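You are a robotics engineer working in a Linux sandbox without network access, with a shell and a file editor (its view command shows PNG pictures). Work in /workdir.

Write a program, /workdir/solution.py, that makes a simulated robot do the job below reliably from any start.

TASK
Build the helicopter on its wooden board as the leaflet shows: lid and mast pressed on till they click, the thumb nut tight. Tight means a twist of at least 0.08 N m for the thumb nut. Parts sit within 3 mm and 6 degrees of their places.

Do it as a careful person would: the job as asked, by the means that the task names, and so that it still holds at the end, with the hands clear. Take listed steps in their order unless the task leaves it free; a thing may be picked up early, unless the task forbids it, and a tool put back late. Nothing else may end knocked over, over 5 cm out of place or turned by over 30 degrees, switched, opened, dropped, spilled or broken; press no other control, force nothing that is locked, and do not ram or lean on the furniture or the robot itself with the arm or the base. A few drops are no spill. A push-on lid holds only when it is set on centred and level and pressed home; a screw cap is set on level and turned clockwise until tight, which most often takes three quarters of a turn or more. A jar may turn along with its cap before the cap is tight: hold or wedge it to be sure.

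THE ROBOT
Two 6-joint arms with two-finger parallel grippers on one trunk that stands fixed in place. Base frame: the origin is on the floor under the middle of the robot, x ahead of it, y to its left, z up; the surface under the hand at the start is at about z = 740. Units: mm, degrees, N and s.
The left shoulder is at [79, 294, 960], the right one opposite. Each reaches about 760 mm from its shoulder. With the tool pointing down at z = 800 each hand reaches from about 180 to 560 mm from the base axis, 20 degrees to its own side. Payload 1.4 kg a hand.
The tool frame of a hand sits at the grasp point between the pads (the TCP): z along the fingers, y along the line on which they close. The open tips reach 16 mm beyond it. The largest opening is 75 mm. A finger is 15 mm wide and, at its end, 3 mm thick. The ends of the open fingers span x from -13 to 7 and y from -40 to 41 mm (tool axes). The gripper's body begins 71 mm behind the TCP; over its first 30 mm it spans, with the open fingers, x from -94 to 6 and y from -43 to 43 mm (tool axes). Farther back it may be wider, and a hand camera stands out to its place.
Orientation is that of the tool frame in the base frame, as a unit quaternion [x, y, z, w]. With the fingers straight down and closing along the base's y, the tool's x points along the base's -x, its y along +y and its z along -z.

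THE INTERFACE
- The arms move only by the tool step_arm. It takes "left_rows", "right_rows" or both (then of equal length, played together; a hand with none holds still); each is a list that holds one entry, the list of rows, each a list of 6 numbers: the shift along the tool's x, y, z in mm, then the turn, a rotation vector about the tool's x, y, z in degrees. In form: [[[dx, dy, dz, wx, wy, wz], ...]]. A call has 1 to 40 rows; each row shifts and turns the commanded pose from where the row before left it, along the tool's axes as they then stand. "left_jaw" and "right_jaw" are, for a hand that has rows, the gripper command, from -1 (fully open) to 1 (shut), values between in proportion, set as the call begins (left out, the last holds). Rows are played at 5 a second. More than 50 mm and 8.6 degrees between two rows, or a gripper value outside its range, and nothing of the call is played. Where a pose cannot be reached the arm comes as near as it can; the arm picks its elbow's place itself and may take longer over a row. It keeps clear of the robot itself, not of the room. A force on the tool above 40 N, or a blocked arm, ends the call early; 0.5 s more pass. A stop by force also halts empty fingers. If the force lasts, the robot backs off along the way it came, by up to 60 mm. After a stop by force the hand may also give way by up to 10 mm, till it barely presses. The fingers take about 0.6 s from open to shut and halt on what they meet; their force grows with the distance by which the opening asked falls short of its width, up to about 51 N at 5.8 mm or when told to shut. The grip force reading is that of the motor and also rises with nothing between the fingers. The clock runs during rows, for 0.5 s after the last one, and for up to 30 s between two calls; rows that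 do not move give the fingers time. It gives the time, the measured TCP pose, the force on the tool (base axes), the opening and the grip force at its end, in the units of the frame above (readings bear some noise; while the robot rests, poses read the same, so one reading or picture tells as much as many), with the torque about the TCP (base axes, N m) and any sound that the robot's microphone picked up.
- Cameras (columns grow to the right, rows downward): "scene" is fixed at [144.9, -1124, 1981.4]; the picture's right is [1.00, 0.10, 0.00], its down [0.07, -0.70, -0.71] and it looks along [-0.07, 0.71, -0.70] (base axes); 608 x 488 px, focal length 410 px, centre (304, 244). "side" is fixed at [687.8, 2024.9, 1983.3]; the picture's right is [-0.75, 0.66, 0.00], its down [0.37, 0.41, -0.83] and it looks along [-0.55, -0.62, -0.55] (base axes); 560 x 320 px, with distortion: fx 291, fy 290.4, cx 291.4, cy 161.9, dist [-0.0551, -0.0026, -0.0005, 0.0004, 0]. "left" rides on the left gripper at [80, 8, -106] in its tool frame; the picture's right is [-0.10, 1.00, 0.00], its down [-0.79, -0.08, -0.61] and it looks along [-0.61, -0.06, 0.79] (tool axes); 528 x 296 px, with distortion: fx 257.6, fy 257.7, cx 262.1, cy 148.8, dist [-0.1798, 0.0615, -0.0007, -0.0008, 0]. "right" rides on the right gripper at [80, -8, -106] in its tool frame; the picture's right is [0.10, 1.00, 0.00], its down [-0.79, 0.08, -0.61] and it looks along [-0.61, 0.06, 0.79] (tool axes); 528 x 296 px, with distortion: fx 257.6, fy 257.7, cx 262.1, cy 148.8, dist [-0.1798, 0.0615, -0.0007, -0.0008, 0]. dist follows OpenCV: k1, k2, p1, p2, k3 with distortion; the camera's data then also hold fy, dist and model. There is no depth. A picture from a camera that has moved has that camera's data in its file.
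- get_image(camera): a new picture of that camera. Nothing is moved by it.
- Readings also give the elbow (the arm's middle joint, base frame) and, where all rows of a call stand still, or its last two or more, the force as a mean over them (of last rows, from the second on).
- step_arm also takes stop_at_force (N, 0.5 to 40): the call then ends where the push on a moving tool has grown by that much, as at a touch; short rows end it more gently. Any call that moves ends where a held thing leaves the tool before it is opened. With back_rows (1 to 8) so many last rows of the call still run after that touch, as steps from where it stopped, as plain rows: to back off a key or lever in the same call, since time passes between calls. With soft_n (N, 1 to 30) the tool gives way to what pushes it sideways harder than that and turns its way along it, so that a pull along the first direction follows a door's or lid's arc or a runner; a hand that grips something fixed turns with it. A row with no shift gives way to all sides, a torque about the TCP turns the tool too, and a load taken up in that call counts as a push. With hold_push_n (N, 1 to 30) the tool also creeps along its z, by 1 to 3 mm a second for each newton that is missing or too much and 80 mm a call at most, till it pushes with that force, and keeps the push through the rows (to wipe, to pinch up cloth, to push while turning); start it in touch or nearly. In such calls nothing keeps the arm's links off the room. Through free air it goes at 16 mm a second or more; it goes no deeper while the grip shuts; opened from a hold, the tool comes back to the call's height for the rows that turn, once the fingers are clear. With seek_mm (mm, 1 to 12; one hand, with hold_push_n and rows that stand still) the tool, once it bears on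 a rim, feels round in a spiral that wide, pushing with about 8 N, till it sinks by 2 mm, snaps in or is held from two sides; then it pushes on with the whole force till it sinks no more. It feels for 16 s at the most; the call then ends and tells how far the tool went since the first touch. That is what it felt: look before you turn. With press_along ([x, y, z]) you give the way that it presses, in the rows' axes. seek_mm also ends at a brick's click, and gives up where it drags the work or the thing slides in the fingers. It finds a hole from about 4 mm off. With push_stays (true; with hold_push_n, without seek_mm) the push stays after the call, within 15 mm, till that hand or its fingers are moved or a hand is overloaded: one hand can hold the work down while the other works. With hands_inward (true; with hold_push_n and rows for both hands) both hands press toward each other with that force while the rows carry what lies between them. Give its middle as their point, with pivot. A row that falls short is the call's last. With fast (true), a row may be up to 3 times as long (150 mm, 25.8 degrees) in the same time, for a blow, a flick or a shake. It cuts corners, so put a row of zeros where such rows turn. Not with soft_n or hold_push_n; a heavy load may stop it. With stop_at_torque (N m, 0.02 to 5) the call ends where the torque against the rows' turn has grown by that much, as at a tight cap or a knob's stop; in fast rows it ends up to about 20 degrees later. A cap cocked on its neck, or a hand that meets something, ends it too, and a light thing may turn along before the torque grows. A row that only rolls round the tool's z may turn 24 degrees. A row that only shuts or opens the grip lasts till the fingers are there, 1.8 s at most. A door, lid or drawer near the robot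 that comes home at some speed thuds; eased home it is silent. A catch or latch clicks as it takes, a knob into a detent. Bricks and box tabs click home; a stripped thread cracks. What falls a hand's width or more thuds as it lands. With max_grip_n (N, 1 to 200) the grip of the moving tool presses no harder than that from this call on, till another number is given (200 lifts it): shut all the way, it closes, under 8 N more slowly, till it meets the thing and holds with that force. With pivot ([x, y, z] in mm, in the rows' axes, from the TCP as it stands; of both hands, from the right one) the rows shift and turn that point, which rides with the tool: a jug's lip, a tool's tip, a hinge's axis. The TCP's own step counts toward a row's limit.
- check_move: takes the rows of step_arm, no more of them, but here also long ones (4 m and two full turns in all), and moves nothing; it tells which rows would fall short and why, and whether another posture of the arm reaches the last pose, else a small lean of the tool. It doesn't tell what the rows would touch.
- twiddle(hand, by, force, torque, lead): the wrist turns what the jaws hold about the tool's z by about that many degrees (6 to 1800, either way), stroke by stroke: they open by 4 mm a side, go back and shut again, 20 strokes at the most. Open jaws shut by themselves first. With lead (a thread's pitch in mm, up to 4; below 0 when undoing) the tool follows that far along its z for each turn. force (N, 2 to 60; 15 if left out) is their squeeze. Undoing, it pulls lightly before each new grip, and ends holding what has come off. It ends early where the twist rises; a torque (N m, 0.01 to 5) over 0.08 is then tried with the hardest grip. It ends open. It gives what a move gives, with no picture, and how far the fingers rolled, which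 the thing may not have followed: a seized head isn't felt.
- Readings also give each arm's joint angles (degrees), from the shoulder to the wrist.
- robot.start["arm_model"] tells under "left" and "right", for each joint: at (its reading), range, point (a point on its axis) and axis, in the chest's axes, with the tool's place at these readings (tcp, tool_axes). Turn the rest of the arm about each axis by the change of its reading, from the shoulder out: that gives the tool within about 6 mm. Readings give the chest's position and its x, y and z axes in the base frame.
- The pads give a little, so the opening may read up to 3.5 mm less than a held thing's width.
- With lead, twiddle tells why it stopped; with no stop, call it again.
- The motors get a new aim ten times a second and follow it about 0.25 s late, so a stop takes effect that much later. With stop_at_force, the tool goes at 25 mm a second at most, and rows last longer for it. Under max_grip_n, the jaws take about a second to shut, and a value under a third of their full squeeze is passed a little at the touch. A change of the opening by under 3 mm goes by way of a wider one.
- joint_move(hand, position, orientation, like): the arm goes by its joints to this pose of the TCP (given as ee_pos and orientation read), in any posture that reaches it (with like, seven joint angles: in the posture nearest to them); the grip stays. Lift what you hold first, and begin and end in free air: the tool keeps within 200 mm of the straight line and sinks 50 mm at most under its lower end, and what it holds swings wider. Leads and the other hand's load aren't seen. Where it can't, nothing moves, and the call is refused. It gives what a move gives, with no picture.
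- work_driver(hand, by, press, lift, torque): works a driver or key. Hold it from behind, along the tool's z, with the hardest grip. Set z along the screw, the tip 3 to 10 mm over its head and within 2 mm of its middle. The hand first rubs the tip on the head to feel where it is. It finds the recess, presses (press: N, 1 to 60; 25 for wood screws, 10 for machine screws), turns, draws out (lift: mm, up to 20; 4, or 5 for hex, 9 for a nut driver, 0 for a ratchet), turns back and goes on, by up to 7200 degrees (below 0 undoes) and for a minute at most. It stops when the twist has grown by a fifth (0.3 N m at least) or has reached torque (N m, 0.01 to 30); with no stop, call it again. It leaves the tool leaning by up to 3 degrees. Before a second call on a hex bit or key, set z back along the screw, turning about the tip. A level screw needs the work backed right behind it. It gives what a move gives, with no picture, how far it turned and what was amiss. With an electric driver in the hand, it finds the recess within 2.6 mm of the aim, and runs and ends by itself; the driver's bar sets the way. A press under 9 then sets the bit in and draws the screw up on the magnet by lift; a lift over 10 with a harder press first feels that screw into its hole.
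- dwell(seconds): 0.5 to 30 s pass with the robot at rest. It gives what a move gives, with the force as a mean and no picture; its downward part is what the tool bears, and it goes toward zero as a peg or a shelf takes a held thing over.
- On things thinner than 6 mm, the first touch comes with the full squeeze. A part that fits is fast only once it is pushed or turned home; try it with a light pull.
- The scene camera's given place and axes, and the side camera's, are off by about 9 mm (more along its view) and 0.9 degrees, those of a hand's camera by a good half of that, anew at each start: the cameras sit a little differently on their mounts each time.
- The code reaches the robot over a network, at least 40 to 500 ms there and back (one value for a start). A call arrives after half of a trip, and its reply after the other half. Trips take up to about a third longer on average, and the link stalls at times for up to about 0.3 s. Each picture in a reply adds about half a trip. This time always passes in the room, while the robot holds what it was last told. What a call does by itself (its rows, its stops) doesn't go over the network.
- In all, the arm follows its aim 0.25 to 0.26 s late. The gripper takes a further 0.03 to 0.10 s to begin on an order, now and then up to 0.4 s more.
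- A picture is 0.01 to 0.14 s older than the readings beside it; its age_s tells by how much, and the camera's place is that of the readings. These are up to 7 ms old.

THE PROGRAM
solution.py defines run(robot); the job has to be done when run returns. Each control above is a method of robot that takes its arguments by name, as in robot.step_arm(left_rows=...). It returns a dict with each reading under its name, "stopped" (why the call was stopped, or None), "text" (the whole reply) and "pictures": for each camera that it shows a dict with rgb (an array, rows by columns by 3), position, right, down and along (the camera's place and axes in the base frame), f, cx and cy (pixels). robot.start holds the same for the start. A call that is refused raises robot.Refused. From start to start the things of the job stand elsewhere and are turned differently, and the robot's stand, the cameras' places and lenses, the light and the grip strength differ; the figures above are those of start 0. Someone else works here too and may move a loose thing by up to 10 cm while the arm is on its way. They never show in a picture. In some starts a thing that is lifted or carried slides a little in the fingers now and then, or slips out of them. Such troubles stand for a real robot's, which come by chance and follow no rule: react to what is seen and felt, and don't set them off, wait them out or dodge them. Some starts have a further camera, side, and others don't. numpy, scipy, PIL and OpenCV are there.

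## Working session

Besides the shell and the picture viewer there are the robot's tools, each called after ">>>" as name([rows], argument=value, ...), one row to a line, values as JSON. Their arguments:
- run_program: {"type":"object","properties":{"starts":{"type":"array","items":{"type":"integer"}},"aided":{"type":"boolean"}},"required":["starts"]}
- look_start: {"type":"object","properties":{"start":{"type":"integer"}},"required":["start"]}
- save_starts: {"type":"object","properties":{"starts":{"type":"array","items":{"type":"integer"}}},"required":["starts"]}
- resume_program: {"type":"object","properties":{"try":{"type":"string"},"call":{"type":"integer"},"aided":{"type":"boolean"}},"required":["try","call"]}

Start 0 reads:
clock: 0.0
left_ee_pos: [340.0, 202.9, 963.3]
left_orientation: [0.003, 1.0, 0.002, 0.002]
left_ft_force: [-1.1, 0.0, -0.2]
left_moment: [0.04, -0.06, -0.02]
left_gripper_width: 75.0
left_grasp_force: 0.1
left_joint angles: [16.9, 14.5, 0.0, 92.0, 73.4, 90.3, 16.6]
left_elbow: [142.1, 275.0, 1216.1]
right_ee_pos: [287.2, -422.8, 984.5]
right_orientation: [0.003, 1.0, -0.004, 0.001]
right_ft_force: [0.1, 0.4, -0.1]
right_moment: [0.0, -0.01, 0.02]
right_gripper_width: 75.0
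right_grasp_force: 0.0
right_joint angles: [-24.2, 5.2, 0.0, 98.1, 76.4, 90.4, -23.8]
right_elbow: [99.9, -317.9, 1223.0]
chest position: [0.1, 0.0, 960.0]
chest axes: [[1.0, 0.0004, 0.0], [-0.0004, 1.0, 0.0], [0.0, 0.0, 1.0]]
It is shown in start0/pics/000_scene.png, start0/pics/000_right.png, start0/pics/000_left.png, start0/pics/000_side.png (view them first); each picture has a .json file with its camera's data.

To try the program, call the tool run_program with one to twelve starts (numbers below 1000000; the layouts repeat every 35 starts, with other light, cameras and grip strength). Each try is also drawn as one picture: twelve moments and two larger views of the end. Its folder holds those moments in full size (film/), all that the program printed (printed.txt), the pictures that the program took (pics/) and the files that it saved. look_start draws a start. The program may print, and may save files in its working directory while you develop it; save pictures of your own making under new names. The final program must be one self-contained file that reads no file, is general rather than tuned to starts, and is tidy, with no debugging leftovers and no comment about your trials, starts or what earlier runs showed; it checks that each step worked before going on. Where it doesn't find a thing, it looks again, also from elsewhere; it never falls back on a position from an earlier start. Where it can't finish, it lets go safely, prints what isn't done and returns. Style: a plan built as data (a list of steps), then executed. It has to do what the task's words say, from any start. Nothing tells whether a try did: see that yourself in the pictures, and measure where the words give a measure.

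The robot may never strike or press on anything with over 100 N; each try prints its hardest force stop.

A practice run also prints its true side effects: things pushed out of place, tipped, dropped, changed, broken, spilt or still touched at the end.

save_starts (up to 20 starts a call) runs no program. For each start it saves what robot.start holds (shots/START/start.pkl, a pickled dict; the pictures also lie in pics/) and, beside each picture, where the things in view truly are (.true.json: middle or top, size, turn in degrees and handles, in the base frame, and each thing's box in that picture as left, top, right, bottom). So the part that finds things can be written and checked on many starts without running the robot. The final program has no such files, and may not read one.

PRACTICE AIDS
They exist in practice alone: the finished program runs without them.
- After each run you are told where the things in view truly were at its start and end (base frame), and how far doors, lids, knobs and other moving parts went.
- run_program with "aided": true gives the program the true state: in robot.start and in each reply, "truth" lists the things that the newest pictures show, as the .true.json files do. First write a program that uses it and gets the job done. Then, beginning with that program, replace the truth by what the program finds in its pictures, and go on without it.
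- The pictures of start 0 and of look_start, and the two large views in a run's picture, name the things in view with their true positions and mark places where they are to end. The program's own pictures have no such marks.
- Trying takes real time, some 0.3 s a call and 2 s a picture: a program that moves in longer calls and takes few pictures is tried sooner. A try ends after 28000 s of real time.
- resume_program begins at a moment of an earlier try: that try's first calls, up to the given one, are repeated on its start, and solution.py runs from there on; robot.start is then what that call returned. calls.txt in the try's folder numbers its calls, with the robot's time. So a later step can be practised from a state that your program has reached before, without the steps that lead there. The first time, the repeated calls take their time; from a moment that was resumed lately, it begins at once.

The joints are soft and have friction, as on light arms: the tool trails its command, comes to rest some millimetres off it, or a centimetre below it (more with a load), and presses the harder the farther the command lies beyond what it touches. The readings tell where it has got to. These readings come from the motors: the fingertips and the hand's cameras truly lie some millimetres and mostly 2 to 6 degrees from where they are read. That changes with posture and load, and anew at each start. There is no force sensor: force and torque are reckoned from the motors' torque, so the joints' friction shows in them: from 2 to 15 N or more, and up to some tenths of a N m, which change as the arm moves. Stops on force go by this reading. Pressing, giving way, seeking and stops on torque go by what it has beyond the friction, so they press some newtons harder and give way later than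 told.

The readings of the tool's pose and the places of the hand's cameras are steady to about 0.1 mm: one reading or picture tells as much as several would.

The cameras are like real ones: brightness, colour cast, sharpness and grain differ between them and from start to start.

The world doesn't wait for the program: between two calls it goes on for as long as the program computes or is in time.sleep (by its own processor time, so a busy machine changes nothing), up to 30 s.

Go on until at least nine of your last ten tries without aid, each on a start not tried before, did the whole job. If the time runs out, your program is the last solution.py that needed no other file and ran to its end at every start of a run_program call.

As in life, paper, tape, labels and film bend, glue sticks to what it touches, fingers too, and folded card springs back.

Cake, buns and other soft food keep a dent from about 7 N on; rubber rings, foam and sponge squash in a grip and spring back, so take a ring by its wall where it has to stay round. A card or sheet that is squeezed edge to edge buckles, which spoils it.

```bash
cd /workdir && ls -laR . | head -60 && cat start0/pics/*.json; nproc; free -g; python3 -V
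```

```text
.:
total 16
drwxr-xr-x  4 agent agent 4096 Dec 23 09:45 .
drwxr-xr-x 22 root  root  4096 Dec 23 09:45 ..
drwxr-xr-x  2 agent agent 4096 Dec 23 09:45 pics
drwxr-xr-x  3 agent agent 4096 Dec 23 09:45 start0

./pics:
total 8
drwxr-xr-x 2 agent agent 4096 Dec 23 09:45 .
drwxr-xr-x 4 agent agent 4096 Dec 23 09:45 ..

./start0:
total 12
drwxr-xr-x 3 agent agent 4096 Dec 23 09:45 .
drwxr-xr-x 4 agent agent 4096 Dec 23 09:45 ..
drwxr-xr-x 2 agent agent 4096 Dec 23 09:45 pics

./start0/pics:
total 1188
drwxr-xr-x 2 agent agent   4096 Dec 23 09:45 .
drwxr-xr-x 3 agent agent   4096 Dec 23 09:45 ..
-rw-r--r-- 1 agent agent    273 Jan  1  1970 000_left.json
-rw-r--r-- 1 agent agent 253177 Jan  1  1970 000_left.png
-rw-r--r-- 1 agent agent    277 Jan  1  1970 000_right.json
-rw-r--r-- 1 agent agent 222400 Jan  1  1970 000_right.png
-rw-r--r-- 1 agent agent    192 Jan  1  1970 000_scene.json
-rw-r--r-- 1 agent agent 409939 Jan  1  1970 000_scene.png
-rw-r--r-- 1 agent agent    274 Jan  1  1970 000_side.json
-rw-r--r-- 1 agent agent 295783 Jan  1  1970 000_side.png
{"position": [260.6, 210.3, 1068.6], "right": [0.1, 0.995, 0.0041], "down": [0.7847, -0.0813, 0.6145], "along": [0.6118, -0.0582, -0.7889], "f": 257.6, "cx": 262.1, "cy": 148.8, "fy": 257.7, "dist": [-0.1798, 0.0615, -0.0007, -0.0008, 0], "model": "radial", "age_s": 0.016}{"position": [206.6, -429.9, 1090.5], "right": [-0.0927, 0.9956, -0.0097], "down": [0.786, 0.0792, 0.6132], "along": [0.6113, 0.0492, -0.7898], "f": 257.6, "cx": 262.1, "cy": 148.8, "fy": 257.7, "dist": [-0.1798, 0.0615, -0.0007, -0.0008, 0], "model": "radial", "age_s": 0.013}{"position": [144.9, -1124.0, 1981.4], "right": [0.9954, 0.096, 0.0], "down": [0.0672, -0.6967, -0.7142], "along": [-0.0686, 0.7109, -0.7], "f": 410.4, "cx": 304.0, "cy": 244.0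, "age_s": 0.05}{"position": [687.8, 2024.9, 1983.3], "right": [-0.7474, 0.6644, 0.0], "down": [0.3681, 0.414, -0.8325], "along": [-0.5532, -0.6222, -0.554], "f": 291.0, "cx": 291.4, "cy": 161.9, "fy": 290.4, "dist": [-0.0551, -0.0026, -0.0005, 0.0004, 0], "model": "radial", "age_s": 0.09}2
               total        used        free      shared  buff/cache   available
Mem:               3           0           3           0           0           3
Swap:              0           0           0
Python 3.13.15
```

View /workdir/start0/pics/000_scene.png

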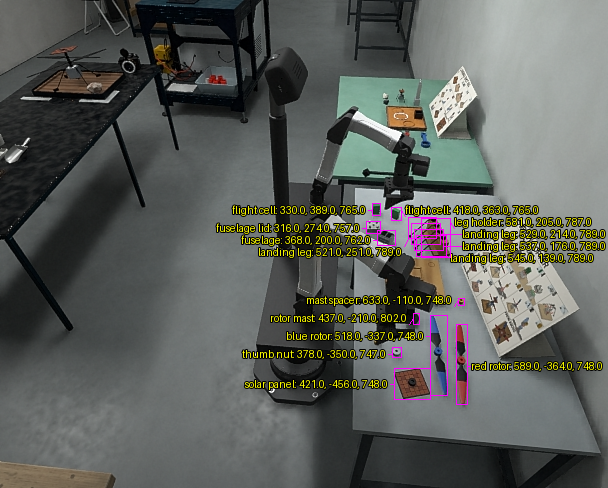

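View /workdir/start0/pics/000_right.png

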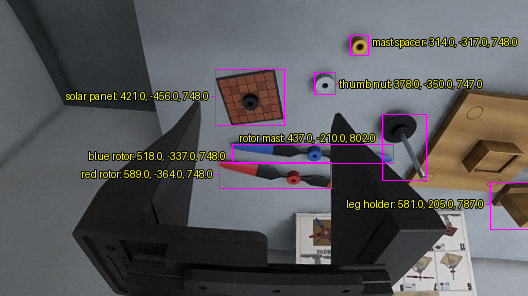

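View /workdir/start0/pics/000_left.png

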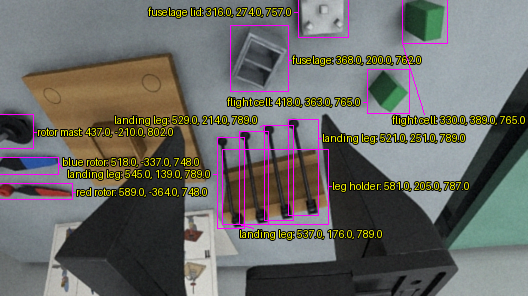

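View /workdir/start0/pics/000_side.png

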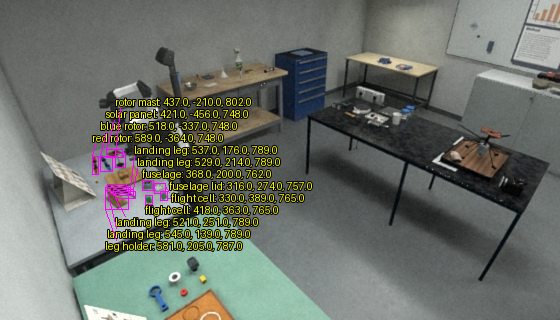

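>>> save_starts(starts=[0,1,2,3,4,5,6,7,8,9,10,11,12,13,14,15,16,17,18,19])

```text
shots/0: start.pkl, pics/000_scene.true.json, pics/000_right.true.json, pics/000_left.true.json, pics/000_side.true.json
shots/1: start.pkl, pics/000_scene.true.json, pics/000_right.true.json, pics/000_left.true.json, pics/000_side.true.json
shots/2: start.pkl, pics/000_scene.true.json, pics/000_right.true.json, pics/000_left.true.json, pics/000_side.true.json
shots/3: start.pkl, pics/000_scene.true.json, pics/000_right.true.json, pics/000_left.true.json, pics/000_side.true.json
shots/4: start.pkl, pics/000_scene.true.json, pics/000_right.true.json, pics/000_left.true.json, pics/000_side.true.json
shots/5: start.pkl, pics/000_scene.true.json, pics/000_right.true.json, pics/000_left.true.json, pics/000_side.true.json
shots/6: start.pkl, pics/000_scene.true.json, pics/000_right.true.json, pics/000_left.true.json, pics/000_side.true.json
shots/7: start.pkl, pics/000_scene.true.json, pics/000_right.true.json, pics/000_left.true.json, pics/000_side.true.json
shots/8: start.pkl, pics/000_scene.true.json, pics/000_right.true.json, pics/000_left.true.json, pics/000_side.true.json
shots/9: start.pkl, pics/000_scene.true.json, pics/000_right.true.json, pics/000_left.true.json, pics/000_side.true.json
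shots/10: start.pkl, pics/000_scene.true.json, pics/000_right.true.json, pics/000_left.true.json, pics/000_side.true.json
shots/11: start.pkl, pics/000_scene.true.json, pics/000_right.true.json, pics/000_left.true.json, pics/000_side.true.json
shots/12: start.pkl, pics/000_scene.true.json, pics/000_right.true.json, pics/000_left.true.json, pics/000_side.true.json
shots/13: start.pkl, pics/000_scene.true.json, pics/000_right.true.json, pics/000_left.true.json, pics/000_side.true.json
shots/14: start.pkl, pics/000_scene.true.json, pics/000_right.true.json, pics/000_left.true.json, pics/000_side.true.json
shots/15: start.pkl, pics/000_scene.true.json, pics/000_right.true.json, pics/000_left.true.json, pics/000_side.true.json
shots/16: start.pkl, pics/000_scene.true.json, pics/000_right.true.json, pics/000_left.true.json, pics/000_side.true.json
shots/17: start.pkl, pics/000_scene.true.json, pics/000_right.true.json, pics/000_left.true.json, pics/000_side.true.json
shots/18: start.pkl, pics/000_scene.true.json, pics/000_right.true.json, pics/000_left.true.json, pics/000_side.true.json
shots/19: start.pkl, pics/000_scene.true.json, pics/000_right.true.json, pics/000_left.true.json, pics/000_side.true.json
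```

>>> look_start(start=1)

```text
clock: 0.0
left_ee_pos: [327.5, 217.9, 1003.5]
left_orientation: [0.003, 1.0, -0.002, -0.003]
left_ft_force: [-0.5, -0.8, 0.1]
left_moment: [0.01, -0.03, 0.04]
left_gripper_width: 74.9
left_grasp_force: 0.1
left_joint angles: [14.6, 11.4, 0.0, 86.7, 82.2, 89.7, 14.4]
left_elbow: [130.1, 281.9, 1219.1]
right_ee_pos: [285.4, -426.2, 985.1]
right_orientation: [0.003, 1.0, -0.004, 0.001]
right_ft_force: [0.3, -0.7, -0.2]
right_moment: [-0.01, 0.02, -0.01]
right_gripper_width: 74.9
right_grasp_force: 0.0
right_joint angles: [-24.9, 5.2, 0.0, 98.0, 76.5, 90.5, -24.6]
right_elbow: [100.2, -318.1, 1223.0]
chest position: [-0.0, 0.1, 960.1]
chest axes: [[1.0, 0.0, 0.0], [0.0, 1.0, 0.0], [0.0, 0.0, 1.0]]
pictures: runs/002_start1/pics/000_scene.png, runs/002_start1/pics/000_right.png, runs/002_start1/pics/000_left.png, runs/002_start1/pics/000_side.png
```

```bash
cd /workdir && cat shots/0/pics/000_scene.true.json; echo; cat shots/0/pics/000_right.true.json; echo;  cat shots/0/pics/000_left.true.json; echo; python3 -c "
import pickle,pprint
d=pickle.load(open('shots/0/start.pkl','rb'))
for k,v in d.items():
    if k=='pictures':
        for c,p in v.items():
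            print(c,{a:(b.shape if hasattr(b,'shape') and b.ndim>1 else b) for a,b in p.items()})
    else: print(k, v)
"; pip list 2>/dev/null
```

```text
{"time_s": 0.0, "things": [{"name": "fuselage", "centre": [368.0, 200.0, 762.0], "size": [56.0, 46.0, 44.0], "yaw": 150.0, "tilt": 0, "foot_top_z": [740.0, 784.0], "box": [377, 230, 395, 245]}, {"name": "flight cell", "centre": [418.0, 363.0, 765.0], "size": [19.0, 32.0, 50.0], "yaw": -122.0, "tilt": 0, "foot_top_z": [740.0, 790.0], "box": [391, 207, 401, 220]}, {"name": "flight cell", "centre": [330.0, 389.0, 765.0], "size": [19.0, 32.0, 50.0], "yaw": -79.0, "tilt": 0, "foot_top_z": [740.0, 790.0], "box": [372, 203, 380, 215]}, {"name": "landing leg", "centre": [521.0, 251.0, 789.0], "size": [103.0, 16.0, 98.0], "yaw": -168.0, "tilt": 0, "foot_top_z": [740.0, 838.0], "box": [408, 217, 436, 238]}, {"name": "landing leg", "centre": [529.0, 214.0, 789.0], "size": [103.0, 16.0, 98.0], "yaw": -168.0, "tilt": 0, "foot_top_z": [740.0, 838.0], "box": [411, 223, 440, 244]}, {"name": "landing leg", "centre": [537.0, 176.0, 789.0], "size": [103.0, 16.0, 98.0], "yaw": -168.0, "tilt": 0, "foot_top_z": [740.0, 838.0], "box": [414, 229, 443, 250]}, {"name": "landing leg", "centre": [545.0, 139.0, 789.0], "size": [103.0, 16.0, 98.0], "yaw": -168.0, "tilt": 0, "foot_top_z": [740.0, 838.0], "box": [416, 235, 446, 256]}, {"name": "red rotor", "centre": [589.0, -364.0, 748.0], "size": [300.0, 34.0, 16.0], "yaw": -98.0, "tilt": 0, "foot_top_z": [740.0, 756.0], "box": [456, 324, 467, 404]}, {"name": "mast spacer", "centre": [633.0, -110.0, 748.0], "size": [20.0, 20.0, 16.0], "yaw": -7.0, "tilt": 0, "foot_top_z": [740.0, 756.0], "box": [458, 298, 464, 305]}, {"name": "blue rotor", "centre": [518.0, -337.0, 748.0], "size": [300.0, 34.0, 16.0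], "yaw": -90.0, "tilt": 0, "foot_top_z": [740.0, 756.0], "box": [430, 315, 447, 395]}, {"name": "mast spacer", "centre": [314.0, -317.0, 748.0], "size": [20.0, 20.0, 16.0], "yaw": 167.0, "tilt": 0, "foot_top_z": [740.0, 756.0]}, {"name": "solar panel", "centre": [421.0, -456.0, 748.0], "size": [90.0, 90.0, 16.0], "yaw": 15.0, "tilt": 0, "foot_top_z": [740.0, 756.0], "box": [394, 368, 430, 399]}, {"name": "fuselage lid", "centre": [316.0, 274.0, 757.0], "size": [56.0, 46.0, 35.0], "yaw": -178.0, "tilt": 0, "foot_top_z": [740.0, 775.0], "box": [366, 221, 380, 233]}, {"name": "rotor mast", "centre": [437.0, -210.0, 802.0], "size": [58.0, 58.0, 124.0], "yaw": -104.0, "tilt": 0, "foot_top_z": [740.0, 864.0], "box": [413, 313, 419, 324]}, {"name": "thumb nut", "centre": [378.0, -350.0, 747.0], "size": [28.0, 28.0, 14.0], "yaw": -12.0, "tilt": 0, "foot_top_z": [740.0, 754.0], "box": [392, 347, 401, 357]}, {"name": "leg holder", "centre": [581.0, 205.0, 787.0], "size": [160.0, 70.0, 95.0], "yaw": -78.0, "tilt": 0, "foot_top_z": [740.0, 835.0], "box": [421, 218, 450, 257]}]}
{"time_s": 0.0, "things": [{"name": "fuselage", "centre": [368.0, 200.0, 762.0], "size": [56.0, 46.0, 44.0], "yaw": 150.0, "tilt": 0, "foot_top_z": [740.0, 784.0]}, {"name": "flight cell", "centre": [418.0, 363.0, 765.0], "size": [19.0, 32.0, 50.0], "yaw": -122.0, "tilt": 0, "foot_top_z": [740.0, 790.0]}, {"name": "flight cell", "centre": [330.0, 389.0, 765.0], "size": [19.0, 32.0, 50.0], "yaw": -79.0, "tilt": 0, "foot_top_z": [740.0, 790.0]}, {"name": "landing leg", "centre": [521.0, 251.0, 789.0], "size": [103.0, 16.0, 98.0], "yaw": -168.0, "tilt": 0, "foot_top_z": [740.0, 838.0]}, {"name": "landing leg", "centre": [529.0, 214.0, 789.0], "size": [103.0, 16.0, 98.0], "yaw": -168.0, "tilt": 0, "foot_top_z":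 [740.0, 838.0]}, {"name": "landing leg", "centre": [537.0, 176.0, 789.0], "size": [103.0, 16.0, 98.0], "yaw": -168.0, "tilt": 0, "foot_top_z": [740.0, 838.0]}, {"name": "landing leg", "centre": [545.0, 139.0, 789.0], "size": [103.0, 16.0, 98.0], "yaw": -168.0, "tilt": 0, "foot_top_z": [740.0, 838.0]}, {"name": "red rotor", "centre": [589.0, -364.0, 748.0], "size": [300.0, 34.0, 16.0], "yaw": -98.0, "tilt": 0, "foot_top_z": [740.0, 756.0], "box": [219, 162, 331, 188]}, {"name": "mast spacer", "centre": [633.0, -110.0, 748.0], "size": [20.0, 20.0, 16.0], "yaw": -7.0, "tilt": 0, "foot_top_z": [740.0, 756.0]}, {"name": "blue rotor", "centre": [518.0, -337.0, 748.0], "size": [300.0, 34.0, 16.0], "yaw": -90.0, "tilt": 0, "foot_top_z": [740.0, 756.0], "box": [232, 144, 393, 163]}, {"name": "mast spacer", "centre": [314.0, -317.0, 748.0], "size": [20.0, 20.0, 16.0], "yaw": 167.0, "tilt": 0, "foot_top_z": [740.0, 756.0], "box": [350, 35, 368, 55]}, {"name": "solar panel", "centre": [421.0, -456.0, 748.0], "size": [90.0, 90.0, 16.0], "yaw": 15.0, "tilt": 0, "foot_top_z": [740.0, 756.0], "box": [215, 69, 284, 125]}, {"name": "fuselage lid", "centre": [316.0, 274.0, 757.0], "size": [56.0, 46.0, 35.0], "yaw": -178.0, "tilt": 0, "foot_top_z": [740.0, 775.0]}, {"name": "rotor mast", "centre": [437.0, -210.0, 802.0], "size": [58.0, 58.0, 124.0], "yaw": -104.0, "tilt": 0, "foot_top_z": [740.0, 864.0], "box": [382, 114, 426, 180]}, {"name": "thumb nut", "centre": [378.0, -350.0, 747.0], "size": [28.0, 28.0, 14.0], "yaw": -12.0, "tilt": 0, "foot_top_z": [740.0, 754.0], "box": [314, 72, 335, 94]}, {"name": "leg holder", "centre": [581.0, 205.0, 787.0], "size": [160.0, 70.0, 95.0], "yaw": -78.0, "tilt": 0, "foot_top_z": [740.0, 835.0], "box": [490, 182, 531, 229]}]}
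{"time_s": 0.0, "things": [{"name": "fuselage", "centre": [368.0, 200.0, 762.0], "size": [56.0, 46.0, 44.0], "yaw": 150.0, "tilt": 0, "foot_top_z": [740.0, 784.0], "box": [230, 25, 288, 91]}, {"name": "flight cell", "centre": [418.0, 363.0, 765.0], "size": [19.0, 32.0, 50.0], "yaw": -122.0, "tilt": 0, "foot_top_z": [740.0, 790.0], "box": [367, 69, 409, 113]}, {"name": "flight cell", "centre": [330.0, 389.0, 765.0], "size": [19.0, 32.0, 50.0], "yaw": -79.0, "tilt": 0, "foot_top_z": [740.0, 790.0], "box": [402, -2, 447, 43]}, {"name": "landing leg", "centre": [521.0, 251.0, 789.0], "size": [103.0, 16.0, 98.0], "yaw": -168.0, "tilt": 0, "foot_top_z": [740.0, 838.0], "box": [288, 119, 318, 215]}, {"name": "landing leg", "centre": [529.0, 214.0, 789.0], "size": [103.0, 16.0, 98.0], "yaw": -168.0, "tilt": 0, "foot_top_z": [740.0, 838.0], "box": [264, 125, 293, 220]}, {"name": "landing leg", "centre": [537.0, 176.0, 789.0], "size": [103.0, 16.0, 98.0], "yaw": -168.0, "tilt": 0, "foot_top_z": [740.0, 838.0], "box": [239, 131, 268, 224]}, {"name": "landing leg", "centre": [545.0, 139.0, 789.0], "size": [103.0, 16.0, 98.0], "yaw": -168.0, "tilt": 0, "foot_top_z": [740.0, 838.0], "box": [217, 137, 244, 228]}, {"name": "red rotor", "centre": [589.0, -364.0, 748.0], "size": [300.0, 34.0, 16.0], "yaw": -98.0, "tilt": 0, "foot_top_z": [740.0, 756.0], "box": [-8, 183, 72, 199]}, {"name": "mast spacer", "centre": [633.0, -110.0, 748.0], "size": [20.0, 20.0, 16.0], "yaw": -7.0, "tilt": 0, "foot_top_z": [740.0, 756.0]}, {"name": "blue rotor", "centre": [518.0, -337.0, 748.0], "size": [300.0, 34.0, 16.0], "yaw": -90.0, "tilt": 0, "foot_top_z": [740.0, 756.0], "box": [-8, 157, 58, 174]}, {"name": "mast spacer", "centre": [314.0, -317.0, 748.0], "size": [20.0, 20.0, 16.0], "yaw": 167.0, "tilt":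 0, "foot_top_z": [740.0, 756.0]}, {"name": "solar panel", "centre": [421.0, -456.0, 748.0], "size": [90.0, 90.0, 16.0], "yaw": 15.0, "tilt": 0, "foot_top_z": [740.0, 756.0]}, {"name": "fuselage lid", "centre": [316.0, 274.0, 757.0], "size": [56.0, 46.0, 35.0], "yaw": -178.0, "tilt": 0, "foot_top_z": [740.0, 775.0], "box": [298, -13, 348, 37]}, {"name": "rotor mast", "centre": [437.0, -210.0, 802.0], "size": [58.0, 58.0, 124.0], "yaw": -104.0, "tilt": 0, "foot_top_z": [740.0, 864.0], "box": [-8, 114, 33, 148]}, {"name": "thumb nut", "centre": [378.0, -350.0, 747.0], "size": [28.0, 28.0, 14.0], "yaw": -12.0, "tilt": 0, "foot_top_z": [740.0, 754.0]}, {"name": "leg holder", "centre": [581.0, 205.0, 787.0], "size": [160.0, 70.0, 95.0], "yaw": -78.0, "tilt": 0, "foot_top_z": [740.0, 835.0], "box": [222, 149, 328, 224]}]}
stopped None
text clock: 0.0
left_ee_pos: [340.0, 202.9, 963.3]
left_orientation: [0.003, 1.0, 0.002, 0.002]
left_ft_force: [-1.1, 0.0, -0.2]
left_moment: [0.04, -0.06, -0.02]
left_gripper_width: 75.0
left_grasp_force: 0.1
left_joint angles: [16.9, 14.5, 0.0, 92.0, 73.4, 90.3, 16.6]
left_elbow: [142.1, 275.0, 1216.1]
right_ee_pos: [287.2, -422.8, 984.5]
right_orientation: [0.003, 1.0, -0.004, 0.001]
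right_ft_force: [0.1, 0.4, -0.1]
right_moment: [0.0, -0.01, 0.02]
right_gripper_width: 75.0
right_grasp_force: 0.0
right_joint angles: [-24.2, 5.2, 0.0, 98.1, 76.4, 90.4, -23.8]
right_elbow: [99.9, -317.9, 1223.0]
chest position: [0.1, 0.0, 960.0]
chest axes: [[1.0, 0.0004, 0.0], [-0.0004, 1.0, 0.0], [0.0, 0.0, 1.0]]
clock 0.0
left_ee_pos [340.0, 202.9, 963.3]
left_orientation [0.003, 1.0, 0.002, 0.002]
left_ft_force [-1.1, 0.0, -0.2]
left_moment [0.04, -0.06, -0.02]
left_gripper_width 75.0
left_grasp_force 0.1
left_joint angles [16.9, 14.5, 0.0, 92.0, 73.4, 90.3, 16.6]
left_elbow [142.1, 275.0, 1216.1]
right_ee_pos [287.2, -422.8, 984.5]
right_orientation [0.003, 1.0, -0.004, 0.001]
right_ft_force [0.1, 0.4, -0.1]
right_moment [0.0, -0.01, 0.02]
right_gripper_width 75.0
right_grasp_force 0.0
right_joint angles [-24.2, 5.2, 0.0, 98.1, 76.4, 90.4, -23.8]
right_elbow [99.9, -317.9, 1223.0]
chest position [0.1, 0.0, 960.0]
chest axes [[1.0, 0.0004, 0.0], [-0.0004, 1.0, 0.0], [0.0, 0.0, 1.0]]
scene {'position': array([  144.9, -1124. ,  1981.4]), 'right': array([0.9954, 0.096 , 0.    ]), 'down': array([ 0.0672, -0.6967, -0.7142]), 'along': array([-0.0686,  0.7109, -0.7   ]), 'f': 410.4, 'cx': 304.0, 'cy': 244.0, 'age_s': 0.05, 'rgb': (488, 608, 3)}
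right {'position': array([ 206.6, -429.9, 1090.5]), 'right': array([-0.0927,  0.9956, -0.0097]), 'down': array([0.786 , 0.0792, 0.6132]), 'along': array([ 0.6113,  0.0492, -0.7898]), 'f': 257.6, 'cx': 262.1, 'cy': 148.8, 'fy': 257.7, 'dist': array([-0.1798,  0.0615, -0.0007, -0.0008,  0.    ]), 'model': 'radial', 'age_s': 0.013, 'rgb': (296, 528, 3)}
left {'position': array([ 260.6,  210.3, 1068.6]), 'right': array([0.1   , 0.995 , 0.0041]), 'down': array([ 0.7847, -0.0813,  0.6145]), 'along': array([ 0.6118, -0.0582, -0.7889]), 'f': 257.6, 'cx': 262.1, 'cy': 148.8, 'fy': 257.7, 'dist': array([-0.1798,  0.0615, -0.0007, -0.0008,  0.    ]), 'model': 'radial', 'age_s': 0.016, 'rgb': (296, 528, 3)}
side {'position': array([ 687.8, 2024.9, 1983.3]), 'right': array([-0.7474,  0.6644,  0.    ]), 'down': array([ 0.3681,  0.414 , -0.8325]), 'along': array([-0.5532, -0.6222, -0.554 ]), 'f': 291.0, 'cx': 291.4, 'cy': 161.9, 'fy': 290.4, 'dist': array([-0.0551, -0.0026, -0.0005,  0.0004,  0.    ]), 'model': 'radial', 'age_s': 0.09, 'rgb': (320, 560, 3)}
arm_model {'left': {'at': [16.92, 14.48, 0.0, 92.0, 73.41, 90.29, 16.63], 'range': [[-148.0, 173.0], [-88.0, 118.0], [0.0, 0.0], [2.0, 175.0], [-88.0, 88.0], [2.0, 178.0], [-118.0, 118.0]], 'point': [[60.0, 300.0, -40.9], [79.1, 294.2, 0.0], [79.1, 294.2, 0.0], [142.3, 274.9, 255.6], [383.3, 201.6, 243.7], [421.3, 190.1, 169.7], [383.6, 201.8, 134.4]], 'axis': [[0.0, 0.0, -1.0], [0.291, 0.9567, 0.0], [0.0, 0.0, 0.0], [0.291, 0.9567, 0.0], [0.291, 0.9567, 0.0], [0.9567, -0.291, 0.002], [-0.0034, -0.0043, 1.0]], 'slides': [False, False, False, False, False, False, False], 'tcp': [340.0, 202.5, 3.2], 'tool_axes': [[-1.0, 0.005, -0.0033], [0.005, 1.0, 0.0043], [0.0034, 0.0043, -1.0]]}, 'right': {'at': [-24.16, 5.25, 0.0, 98.05, 76.38, 90.44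, -23.75], 'range': [[-148.0, 173.0], [-88.0, 118.0], [0.0, 0.0], [2.0, 175.0], [-88.0, 88.0], [2.0, 178.0], [-118.0, 118.0]], 'point': [[60.0, -300.0, -40.9], [78.3, -308.2, 0.0], [78.3, -308.2, 0.0], [100.3, -318.0, 262.9], [330.4, -421.3, 264.9], [366.8, -437.7, 191.2], [330.9, -421.8, 155.6]], 'axis': [[0.0, 0.0, 1.0], [0.4093, 0.9124, 0.0], [0.0, 0.0, 0.0], [0.4093, 0.9124, 0.0], [0.4093, 0.9124, 0.0], [-0.9124, 0.4093, -0.0057], [0.002, -0.0094, -1.0]], 'slides': [False, False, False, False, False, False, False], 'tcp': [287.1, -422.7, 24.5], 'tool_axes': [[-1.0, 0.0072, -0.0021], [0.0073, 0.9999, -0.0094], [0.002, -0.0094, -1.0]]}}
```

View /workdir/runs/002_start1/pics/000_scene.png

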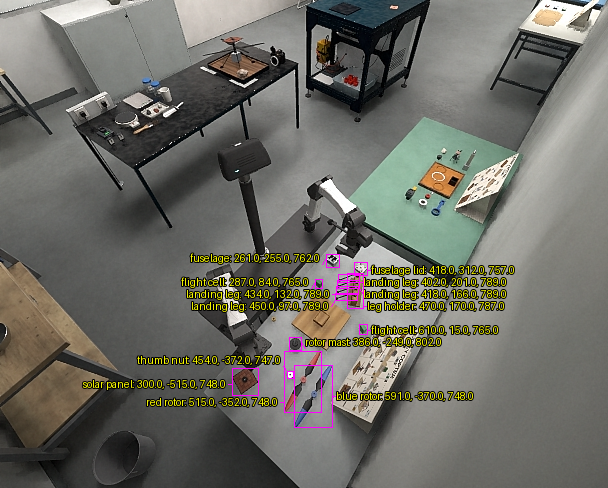

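```bash
cd /workdir && mkdir -p tools tmp && cat > tools/mont.py <<'E'
import sys, cv2, numpy as np
def montage(files, out, cols=2, scale=1.0, labels=None):
    ims=[]
    for i,f in enumerate(files):
        im=cv2.imread(f) if isinstance(f,str) else f
        im=cv2.resize(im,None,fx=scale,fy=scale,interpolation=cv2.INTER_CUBIC if scale>1 else cv2.INTER_AREA)
        lab = labels[i] if labels else (f.split('/')[-1] if isinstance(f,str) else str(i))
        cv2.putText(im,lab,(4,14),0,0.45,(0,255,255),1)
        ims.append(im)
    h=max(i.shape[0] for i in ims); w=max(i.shape[1] for i in ims)
    rows=(len(ims)+cols-1)//cols
    M=np.zeros((rows*h,cols*w,3),np.uint8)
    for k,im in enumerate(ims):
        r,c=divmod(k,cols); M[r*h:r*h+im.shape[0],c*w:c*w+im.shape[1]]=im
    cv2.imwrite(out,M)
if __name__=='__main__':
    montage(sys.argv[4:],sys.argv[1],int(sys.argv[2]),float(sys.argv[3]))
E
python3 tools/mont.py tmp/m.png 2 1.5 shots/{0,1,2}/pics/000_{right,left}.png
python3 - <<'E'
import json,pickle
for s in range(20):
    d=json.load(open(f'/workdir/shots/{s}/pics/000_scene.true.json'))
    st=pickle.load(open(f'/workdir/shots/{s}/start.pkl','rb'))
    print(s, st['left_ee_pos'], st['right_ee_pos'], st['chest position'], list(st['pictures']))
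    print('   ',' | '.join(f"{t['name'].split()[-1] if 'rotor' not in t['name'] else t['name'][:7]} {t['centre'][0]:.0f},{t['centre'][1]:.0f},{t['yaw']:.0f}" for t in d['things'] if t['name']!='landing leg'), d['things'][0]['foot_top_z'])
E
```

```text
0 [340.0, 202.9, 963.3] [287.2, -422.8, 984.5] [0.1, 0.0, 960.0] ['scene', 'right', 'left', 'side']
    fuselage 368,200,150 | cell 418,363,-122 | cell 330,389,-79 | red rot 589,-364,-98 | spacer 633,-110,-7 | blue ro 518,-337,-90 | spacer 314,-317,167 | panel 421,-456,15 | lid 316,274,-178 | rotor m 437,-210,-104 | nut 378,-350,-12 | holder 581,205,-78 [740.0, 784.0]
1 [327.5, 217.9, 1003.5] [285.4, -426.2, 985.1] [-0.0, 0.1, 960.1] ['scene', 'right', 'left', 'side']
    fuselage 261,255,176 | cell 610,15,66 | cell 287,84,86 | red rot 515,-352,-85 | spacer 244,-109,98 | blue ro 591,-370,-86 | spacer 218,-215,-36 | panel 300,-515,-17 | lid 418,312,174 | rotor m 386,-249,57 | nut 454,-372,-178 | holder 470,170,-65 [740.0, 784.0]
2 [290.7, 163.8, 1000.8] [264.5, -456.6, 963.6] [0.1, -0.1, 960.1] ['scene', 'right', 'left', 'side']
    fuselage 230,59,139 | cell 295,216,35 | cell 201,143,96 | red rot 549,-429,-75 | spacer 308,-408,-32 | blue ro 448,-450,-91 | spacer 368,-440,-72 | panel 312,-519,98 | lid 350,308,18 | rotor m 201,-529,-137 | nut 517,-171,-109 | holder 439,132,-91 [740.0, 784.0]
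3 [326.6, 224.4, 1013.9] [322.7, -82.3, 963.9] [-0.1, 0.0, 959.9] ['scene', 'right', 'left', 'side']
    fuselage 289,126,121 | cell 429,354,-84 | cell 310,33,15 | red rot 589,-345,86 | spacer 291,-39,-90 | blue ro 514,-363,-87 | spacer 278,-232,59 | panel 388,-425,134 | lid 422,209,9 | rotor m 397,-235,-77 | nut 316,-130,46 | board 465,-20,-90 [740.0, 784.0]
4 [221.0, 506.2, 963.1] [290.6, -412.2, 960.6] [-0.2, 0.1, 960.0] ['scene', 'right', 'left', 'side']
    fuselage 380,156,-62 | cell 377,378,75 | cell 620,170,67 | red rot 636,-411,-93 | spacer 450,128,-48 | blue ro 533,-346,-108 | spacer 400,-340,179 | panel 406,-503,8 | lid 348,287,-132 | rotor m 405,-210,82 | nut 703,-21,25 | holder 538,278,-90 [740.0, 784.0]
5 [299.6, 147.2, 963.5] [262.2, -74.9, 986.9] [0.0, -0.1, 960.0] ['scene', 'right', 'left', 'side']
    fuselage 297,63,-93 | cell 275,139,115 | cell 402,375,106 | red rot 593,-405,-99 | spacer 372,-354,-19 | blue ro 473,-366,-83 | spacer 267,-63,26 | panel 352,-480,-50 | lid 379,189,-168 | rotor m 290,-176,29 | nut 344,-304,-57 | board 465,-70,-90 [740.0, 784.0]
6 [305.5, 133.6, 963.3] [249.3, -474.7, 962.5] [0.2, 0.1, 960.1] ['scene', 'right', 'left', 'side']
    fuselage 301,-125,-93 | cell 319,300,-67 | cell 307,170,-21 | red rot 579,-380,-88 | spacer 512,-259,8 | blue ro 493,-458,102 | spacer 381,-326,-114 | panel 362,-472,-50 | lid 300,46,-77 | rotor m 393,-262,5 | nut 326,-328,58 | holder 468,216,-101 [740.0, 784.0]
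7 [234.2, 489.7, 1021.5] [321.1, -95.3, 963.4] [-0.0, 0.1, 960.2] ['scene', 'right', 'left', 'side']
    fuselage 306,102,-44 | cell 574,16,-46 | cell 574,203,59 | red rot 589,-250,-88 | spacer 232,-320,-35 | blue ro 506,-405,-94 | spacer 230,-134,85 | panel 357,-456,122 | lid 313,384,-129 | rotor m 311,-240,-56 | nut 280,-328,1 | board 415,-70,-90 [740.0, 784.0]
8 [234.1, 489.4, 1004.4] [317.6, -103.4, 963.5] [0.1, -0.0, 959.9] ['scene', 'right', 'left', 'side']
    fuselage 226,-141,0 | cell 350,365,-45 | cell 508,396,-20 | red rot 505,-334,-90 | spacer 346,168,8 | blue ro 394,-306,95 | panel 287,-417,158 | lid 258,405,66 | rotor m 604,-349,96 | nut 608,-79,78 | board 415,-20,-90 | holder 538,215,-76 [740.0, 784.0]
9 [264.2, 67.9, 1004.4] [302.1, -141.3, 1024.4] [0.1, -0.2, 960.0] ['scene', 'right', 'left', 'side']
    fuselage 191,152,-100 | cell 231,-6,-128 | cell 334,22,171 | red rot 488,-456,-101 | spacer 204,-77,-90 | blue ro 391,-479,-90 | spacer 194,-307,156 | panel 283,-662,-162 | lid 355,218,-154 | rotor m 193,-219,-87 | nut 226,-415,-119 | board 365,-170,-90 [740.0, 784.0]
10 [268.4, 450.8, 961.7] [340.1, -199.9, 963.6] [0.0, 0.0, 959.9] ['scene', 'right', 'left', 'side']
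    fuselage 302,-10,12 | cell 201,154,97 | cell 264,64,148 | red rot 480,-465,-90 | spacer 311,-451,-94 | blue ro 402,-466,-93 | spacer 530,-282,-39 | panel 258,-601,82 | lid 478,302,2 | rotor m 197,-27,-125 | nut 534,-502,-107 | board 365,-170,-90 [740.0, 784.0]
11 [347.3, 190.7, 963.4] [286.8, -421.0, 962.1] [-0.0, 0.1, 960.1] ['scene', 'right', 'left', 'side']
    fuselage 239,-134,-52 | cell 308,311,146 | cell 257,228,99 | red rot 575,-283,-96 | spacer 573,-13,100 | blue ro 459,-299,-98 | panel 259,-327,-7 | lid 468,418,-69 | rotor m 368,-219,-5 | nut 357,-310,-179 | holder 549,249,-112 | board 415,-20,-90 [740.0, 784.0]
12 [273.2, 446.4, 961.5] [336.7, -206.4, 963.3] [-0.0, -0.1, 960.0] ['scene', 'right', 'left', 'side']
    fuselage 337,1,-17 | cell 755,33,98 | cell 680,152,-110 | red rot 638,-491,-90 | spacer 388,-576,-129 | blue ro 522,-522,-89 | spacer 340,-275,42 | panel 402,-409,96 | lid 586,275,-40 | rotor m 330,-200,-154 | nut 692,-377,-86 | board 515,-170,-90 [740.0, 784.0]
13 [348.3, 235.5, 963.4] [290.7, -413.6, 1000.8] [-0.0, -0.0, 959.9] ['scene', 'right', 'left', 'side']
    fuselage 397,432,39 | cell 432,238,-169 | cell 394,139,172 | red rot 647,-242,95 | spacer 307,-142,-115 | blue ro 507,-406,-79 | spacer 401,-402,-166 | panel 338,-528,160 | lid 344,234,17 | rotor m 365,-243,81 | nut 335,-360,33 | holder 588,239,-65 [740.0, 784.0]
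14 [320.1, 233.2, 963.2] [286.6, -424.3, 962.3] [0.0, -0.1, 960.1] ['scene', 'right', 'left', 'side']
    fuselage 387,382,156 | cell 259,403,-26 | cell 182,221,-28 | red rot 470,-381,-87 | spacer 262,-239,17 | blue ro 392,-391,86 | spacer 536,-430,57 | panel 285,-377,-38 | lid 304,96,170 | rotor m 179,-185,30 | nut 213,44,130 | holder 500,205,-96 [740.0, 784.0]
15 [347.7, 186.6, 963.4] [282.4, -429.7, 994.8] [0.1, -0.1, 959.8] ['scene', 'right', 'left', 'side']
    fuselage 568,294,-5 | cell 290,-138,148 | cell 337,23,-151 | red rot 651,-431,-86 | spacer 290,-52,-14 | blue ro 469,-435,89 | spacer 252,-453,97 | panel 345,-431,-101 | lid 419,366,-129 | rotor m 370,-319,-65 | nut 283,-298,-129 | holder 516,148,-115 [740.0, 784.0]
16 [336.8, 208.1, 963.0] [272.4, -31.3, 963.3] [-0.2, -0.1, 960.1] ['scene', 'right', 'left', 'side']
    fuselage 329,202,129 | cell 251,250,27 | cell 309,105,71 | red rot 592,-367,-71 | spacer 255,-31,-166 | blue ro 451,-408,-103 | spacer 230,-106,-178 | panel 276,-335,80 | lid 350,428,-30 | rotor m 230,-220,93 | nut 300,-218,-153 | board 415,-70,-90 [740.0, 784.0]
17 [277.3, 440.9, 962.3] [351.7, -180.5, 963.5] [-0.1, -0.1, 960.0] ['scene', 'right', 'left', 'side']
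    fuselage 304,100,162 | cell 330,292,-15 | cell 556,238,142 | red rot 583,-454,-81 | spacer 321,-343,36 | blue ro 477,-447,-101 | spacer 521,-265,159 | panel 339,-493,-126 | lid 286,2,27 | rotor m 281,-101,-142 | nut 390,-331,51 | board 465,-120,-90 [740.0, 784.0]
18 [229.8, 287.1, 806.5] [304.1, -136.8, 963.4] [-0.0, -0.0, 960.1] ['scene', 'right', 'left', 'side']
    fuselage 317,132,-79 | cell 369,237,-161 | cell 395,103,42 | red rot 698,-432,98 | spacer 280,-1,71 | blue ro 586,-416,-78 | spacer 285,-313,143 | panel 410,-427,174 | lid 301,300,162 | rotor m 266,-183,-148 | nut 499,-371,69 | board 465,-120,-90 [740.0, 784.0]
19 [262.1, 463.7, 1015.8] [260.8, -85.6, 1001.9] [-0.1, 0.3, 960.1] ['scene', 'right', 'left', 'side']
    fuselage 189,-38,154 | cell 284,201,5 | cell 319,288,-94 | red rot 495,-401,-97 | spacer 181,-155,50 | blue ro 419,-387,-92 | spacer 235,-467,-104 | panel 325,-393,97 | lid 205,50,18 | rotor m 207,-255,-62 | nut 216,-374,-134 | board 365,-70,-90 [740.0, 784.0]
```

View /workdir/tmp/m.png

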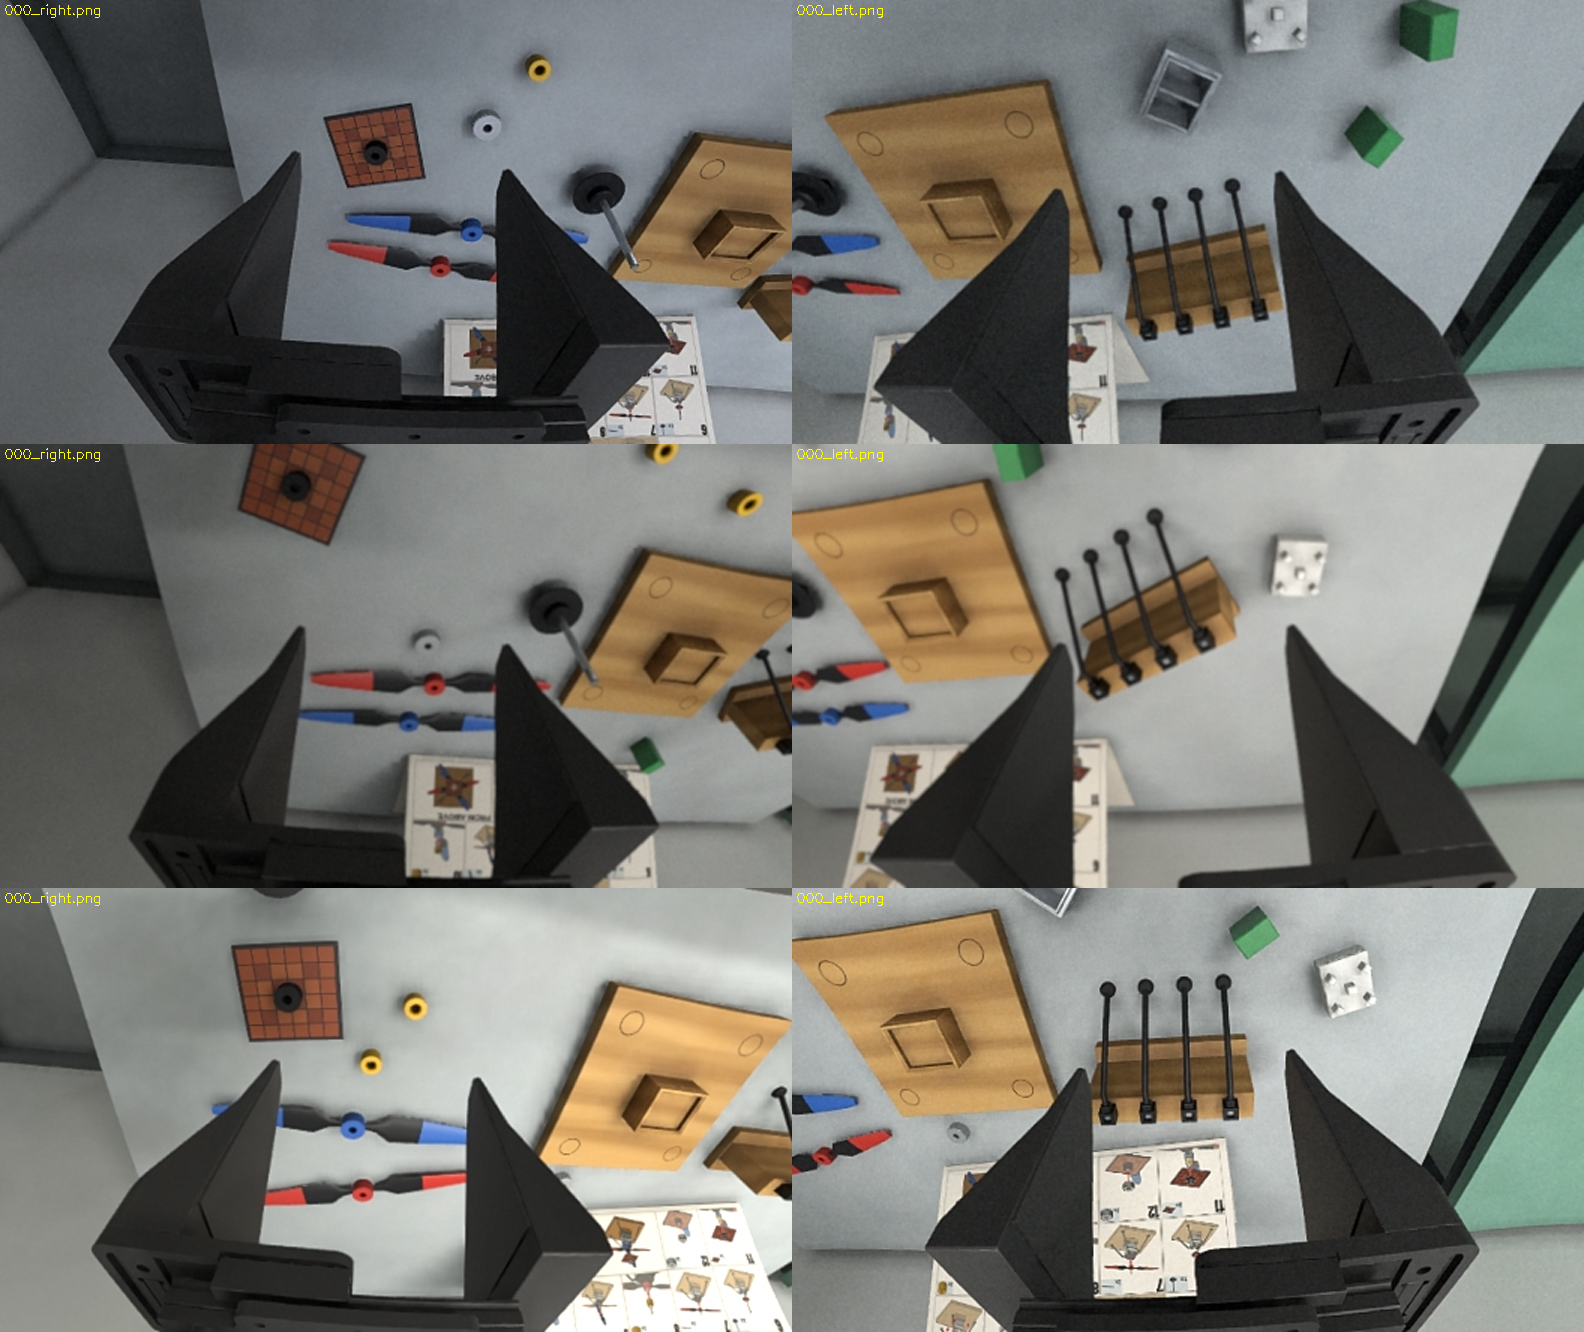

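>>> save_starts(starts=[20,21,22,23,24,25,26,27,28,29,30,31,32,33,34])

```text
shots/20: start.pkl, pics/000_scene.true.json, pics/000_right.true.json, pics/000_left.true.json, pics/000_side.true.json
shots/21: start.pkl, pics/000_scene.true.json, pics/000_right.true.json, pics/000_left.true.json, pics/000_side.true.json
shots/22: start.pkl, pics/000_scene.true.json, pics/000_right.true.json, pics/000_left.true.json, pics/000_side.true.json
shots/23: start.pkl, pics/000_scene.true.json, pics/000_right.true.json, pics/000_left.true.json, pics/000_side.true.json
shots/24: start.pkl, pics/000_scene.true.json, pics/000_right.true.json, pics/000_left.true.json, pics/000_side.true.json
shots/25: start.pkl, pics/000_scene.true.json, pics/000_right.true.json, pics/000_left.true.json, pics/000_side.true.json
shots/26: start.pkl, pics/000_scene.true.json, pics/000_right.true.json, pics/000_left.true.json, pics/000_side.true.json
shots/27: start.pkl, pics/000_scene.true.json, pics/000_right.true.json, pics/000_left.true.json, pics/000_side.true.json
shots/28: start.pkl, pics/000_scene.true.json, pics/000_right.true.json, pics/000_left.true.json, pics/000_side.true.json
shots/29: start.pkl, pics/000_scene.true.json, pics/000_right.true.json, pics/000_left.true.json, pics/000_side.true.json
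shots/30: start.pkl, pics/000_scene.true.json, pics/000_right.true.json, pics/000_left.true.json, pics/000_side.true.json
shots/31: start.pkl, pics/000_scene.true.json, pics/000_right.true.json, pics/000_left.true.json, pics/000_side.true.json
shots/32: start.pkl, pics/000_scene.true.json, pics/000_right.true.json, pics/000_left.true.json, pics/000_side.true.json
shots/33: start.pkl, pics/000_scene.true.json, pics/000_right.true.json, pics/000_left.true.json, pics/000_side.true.json
shots/34: start.pkl, pics/000_scene.true.json, pics/000_right.true.json, pics/000_left.true.json, pics/000_side.true.json
```

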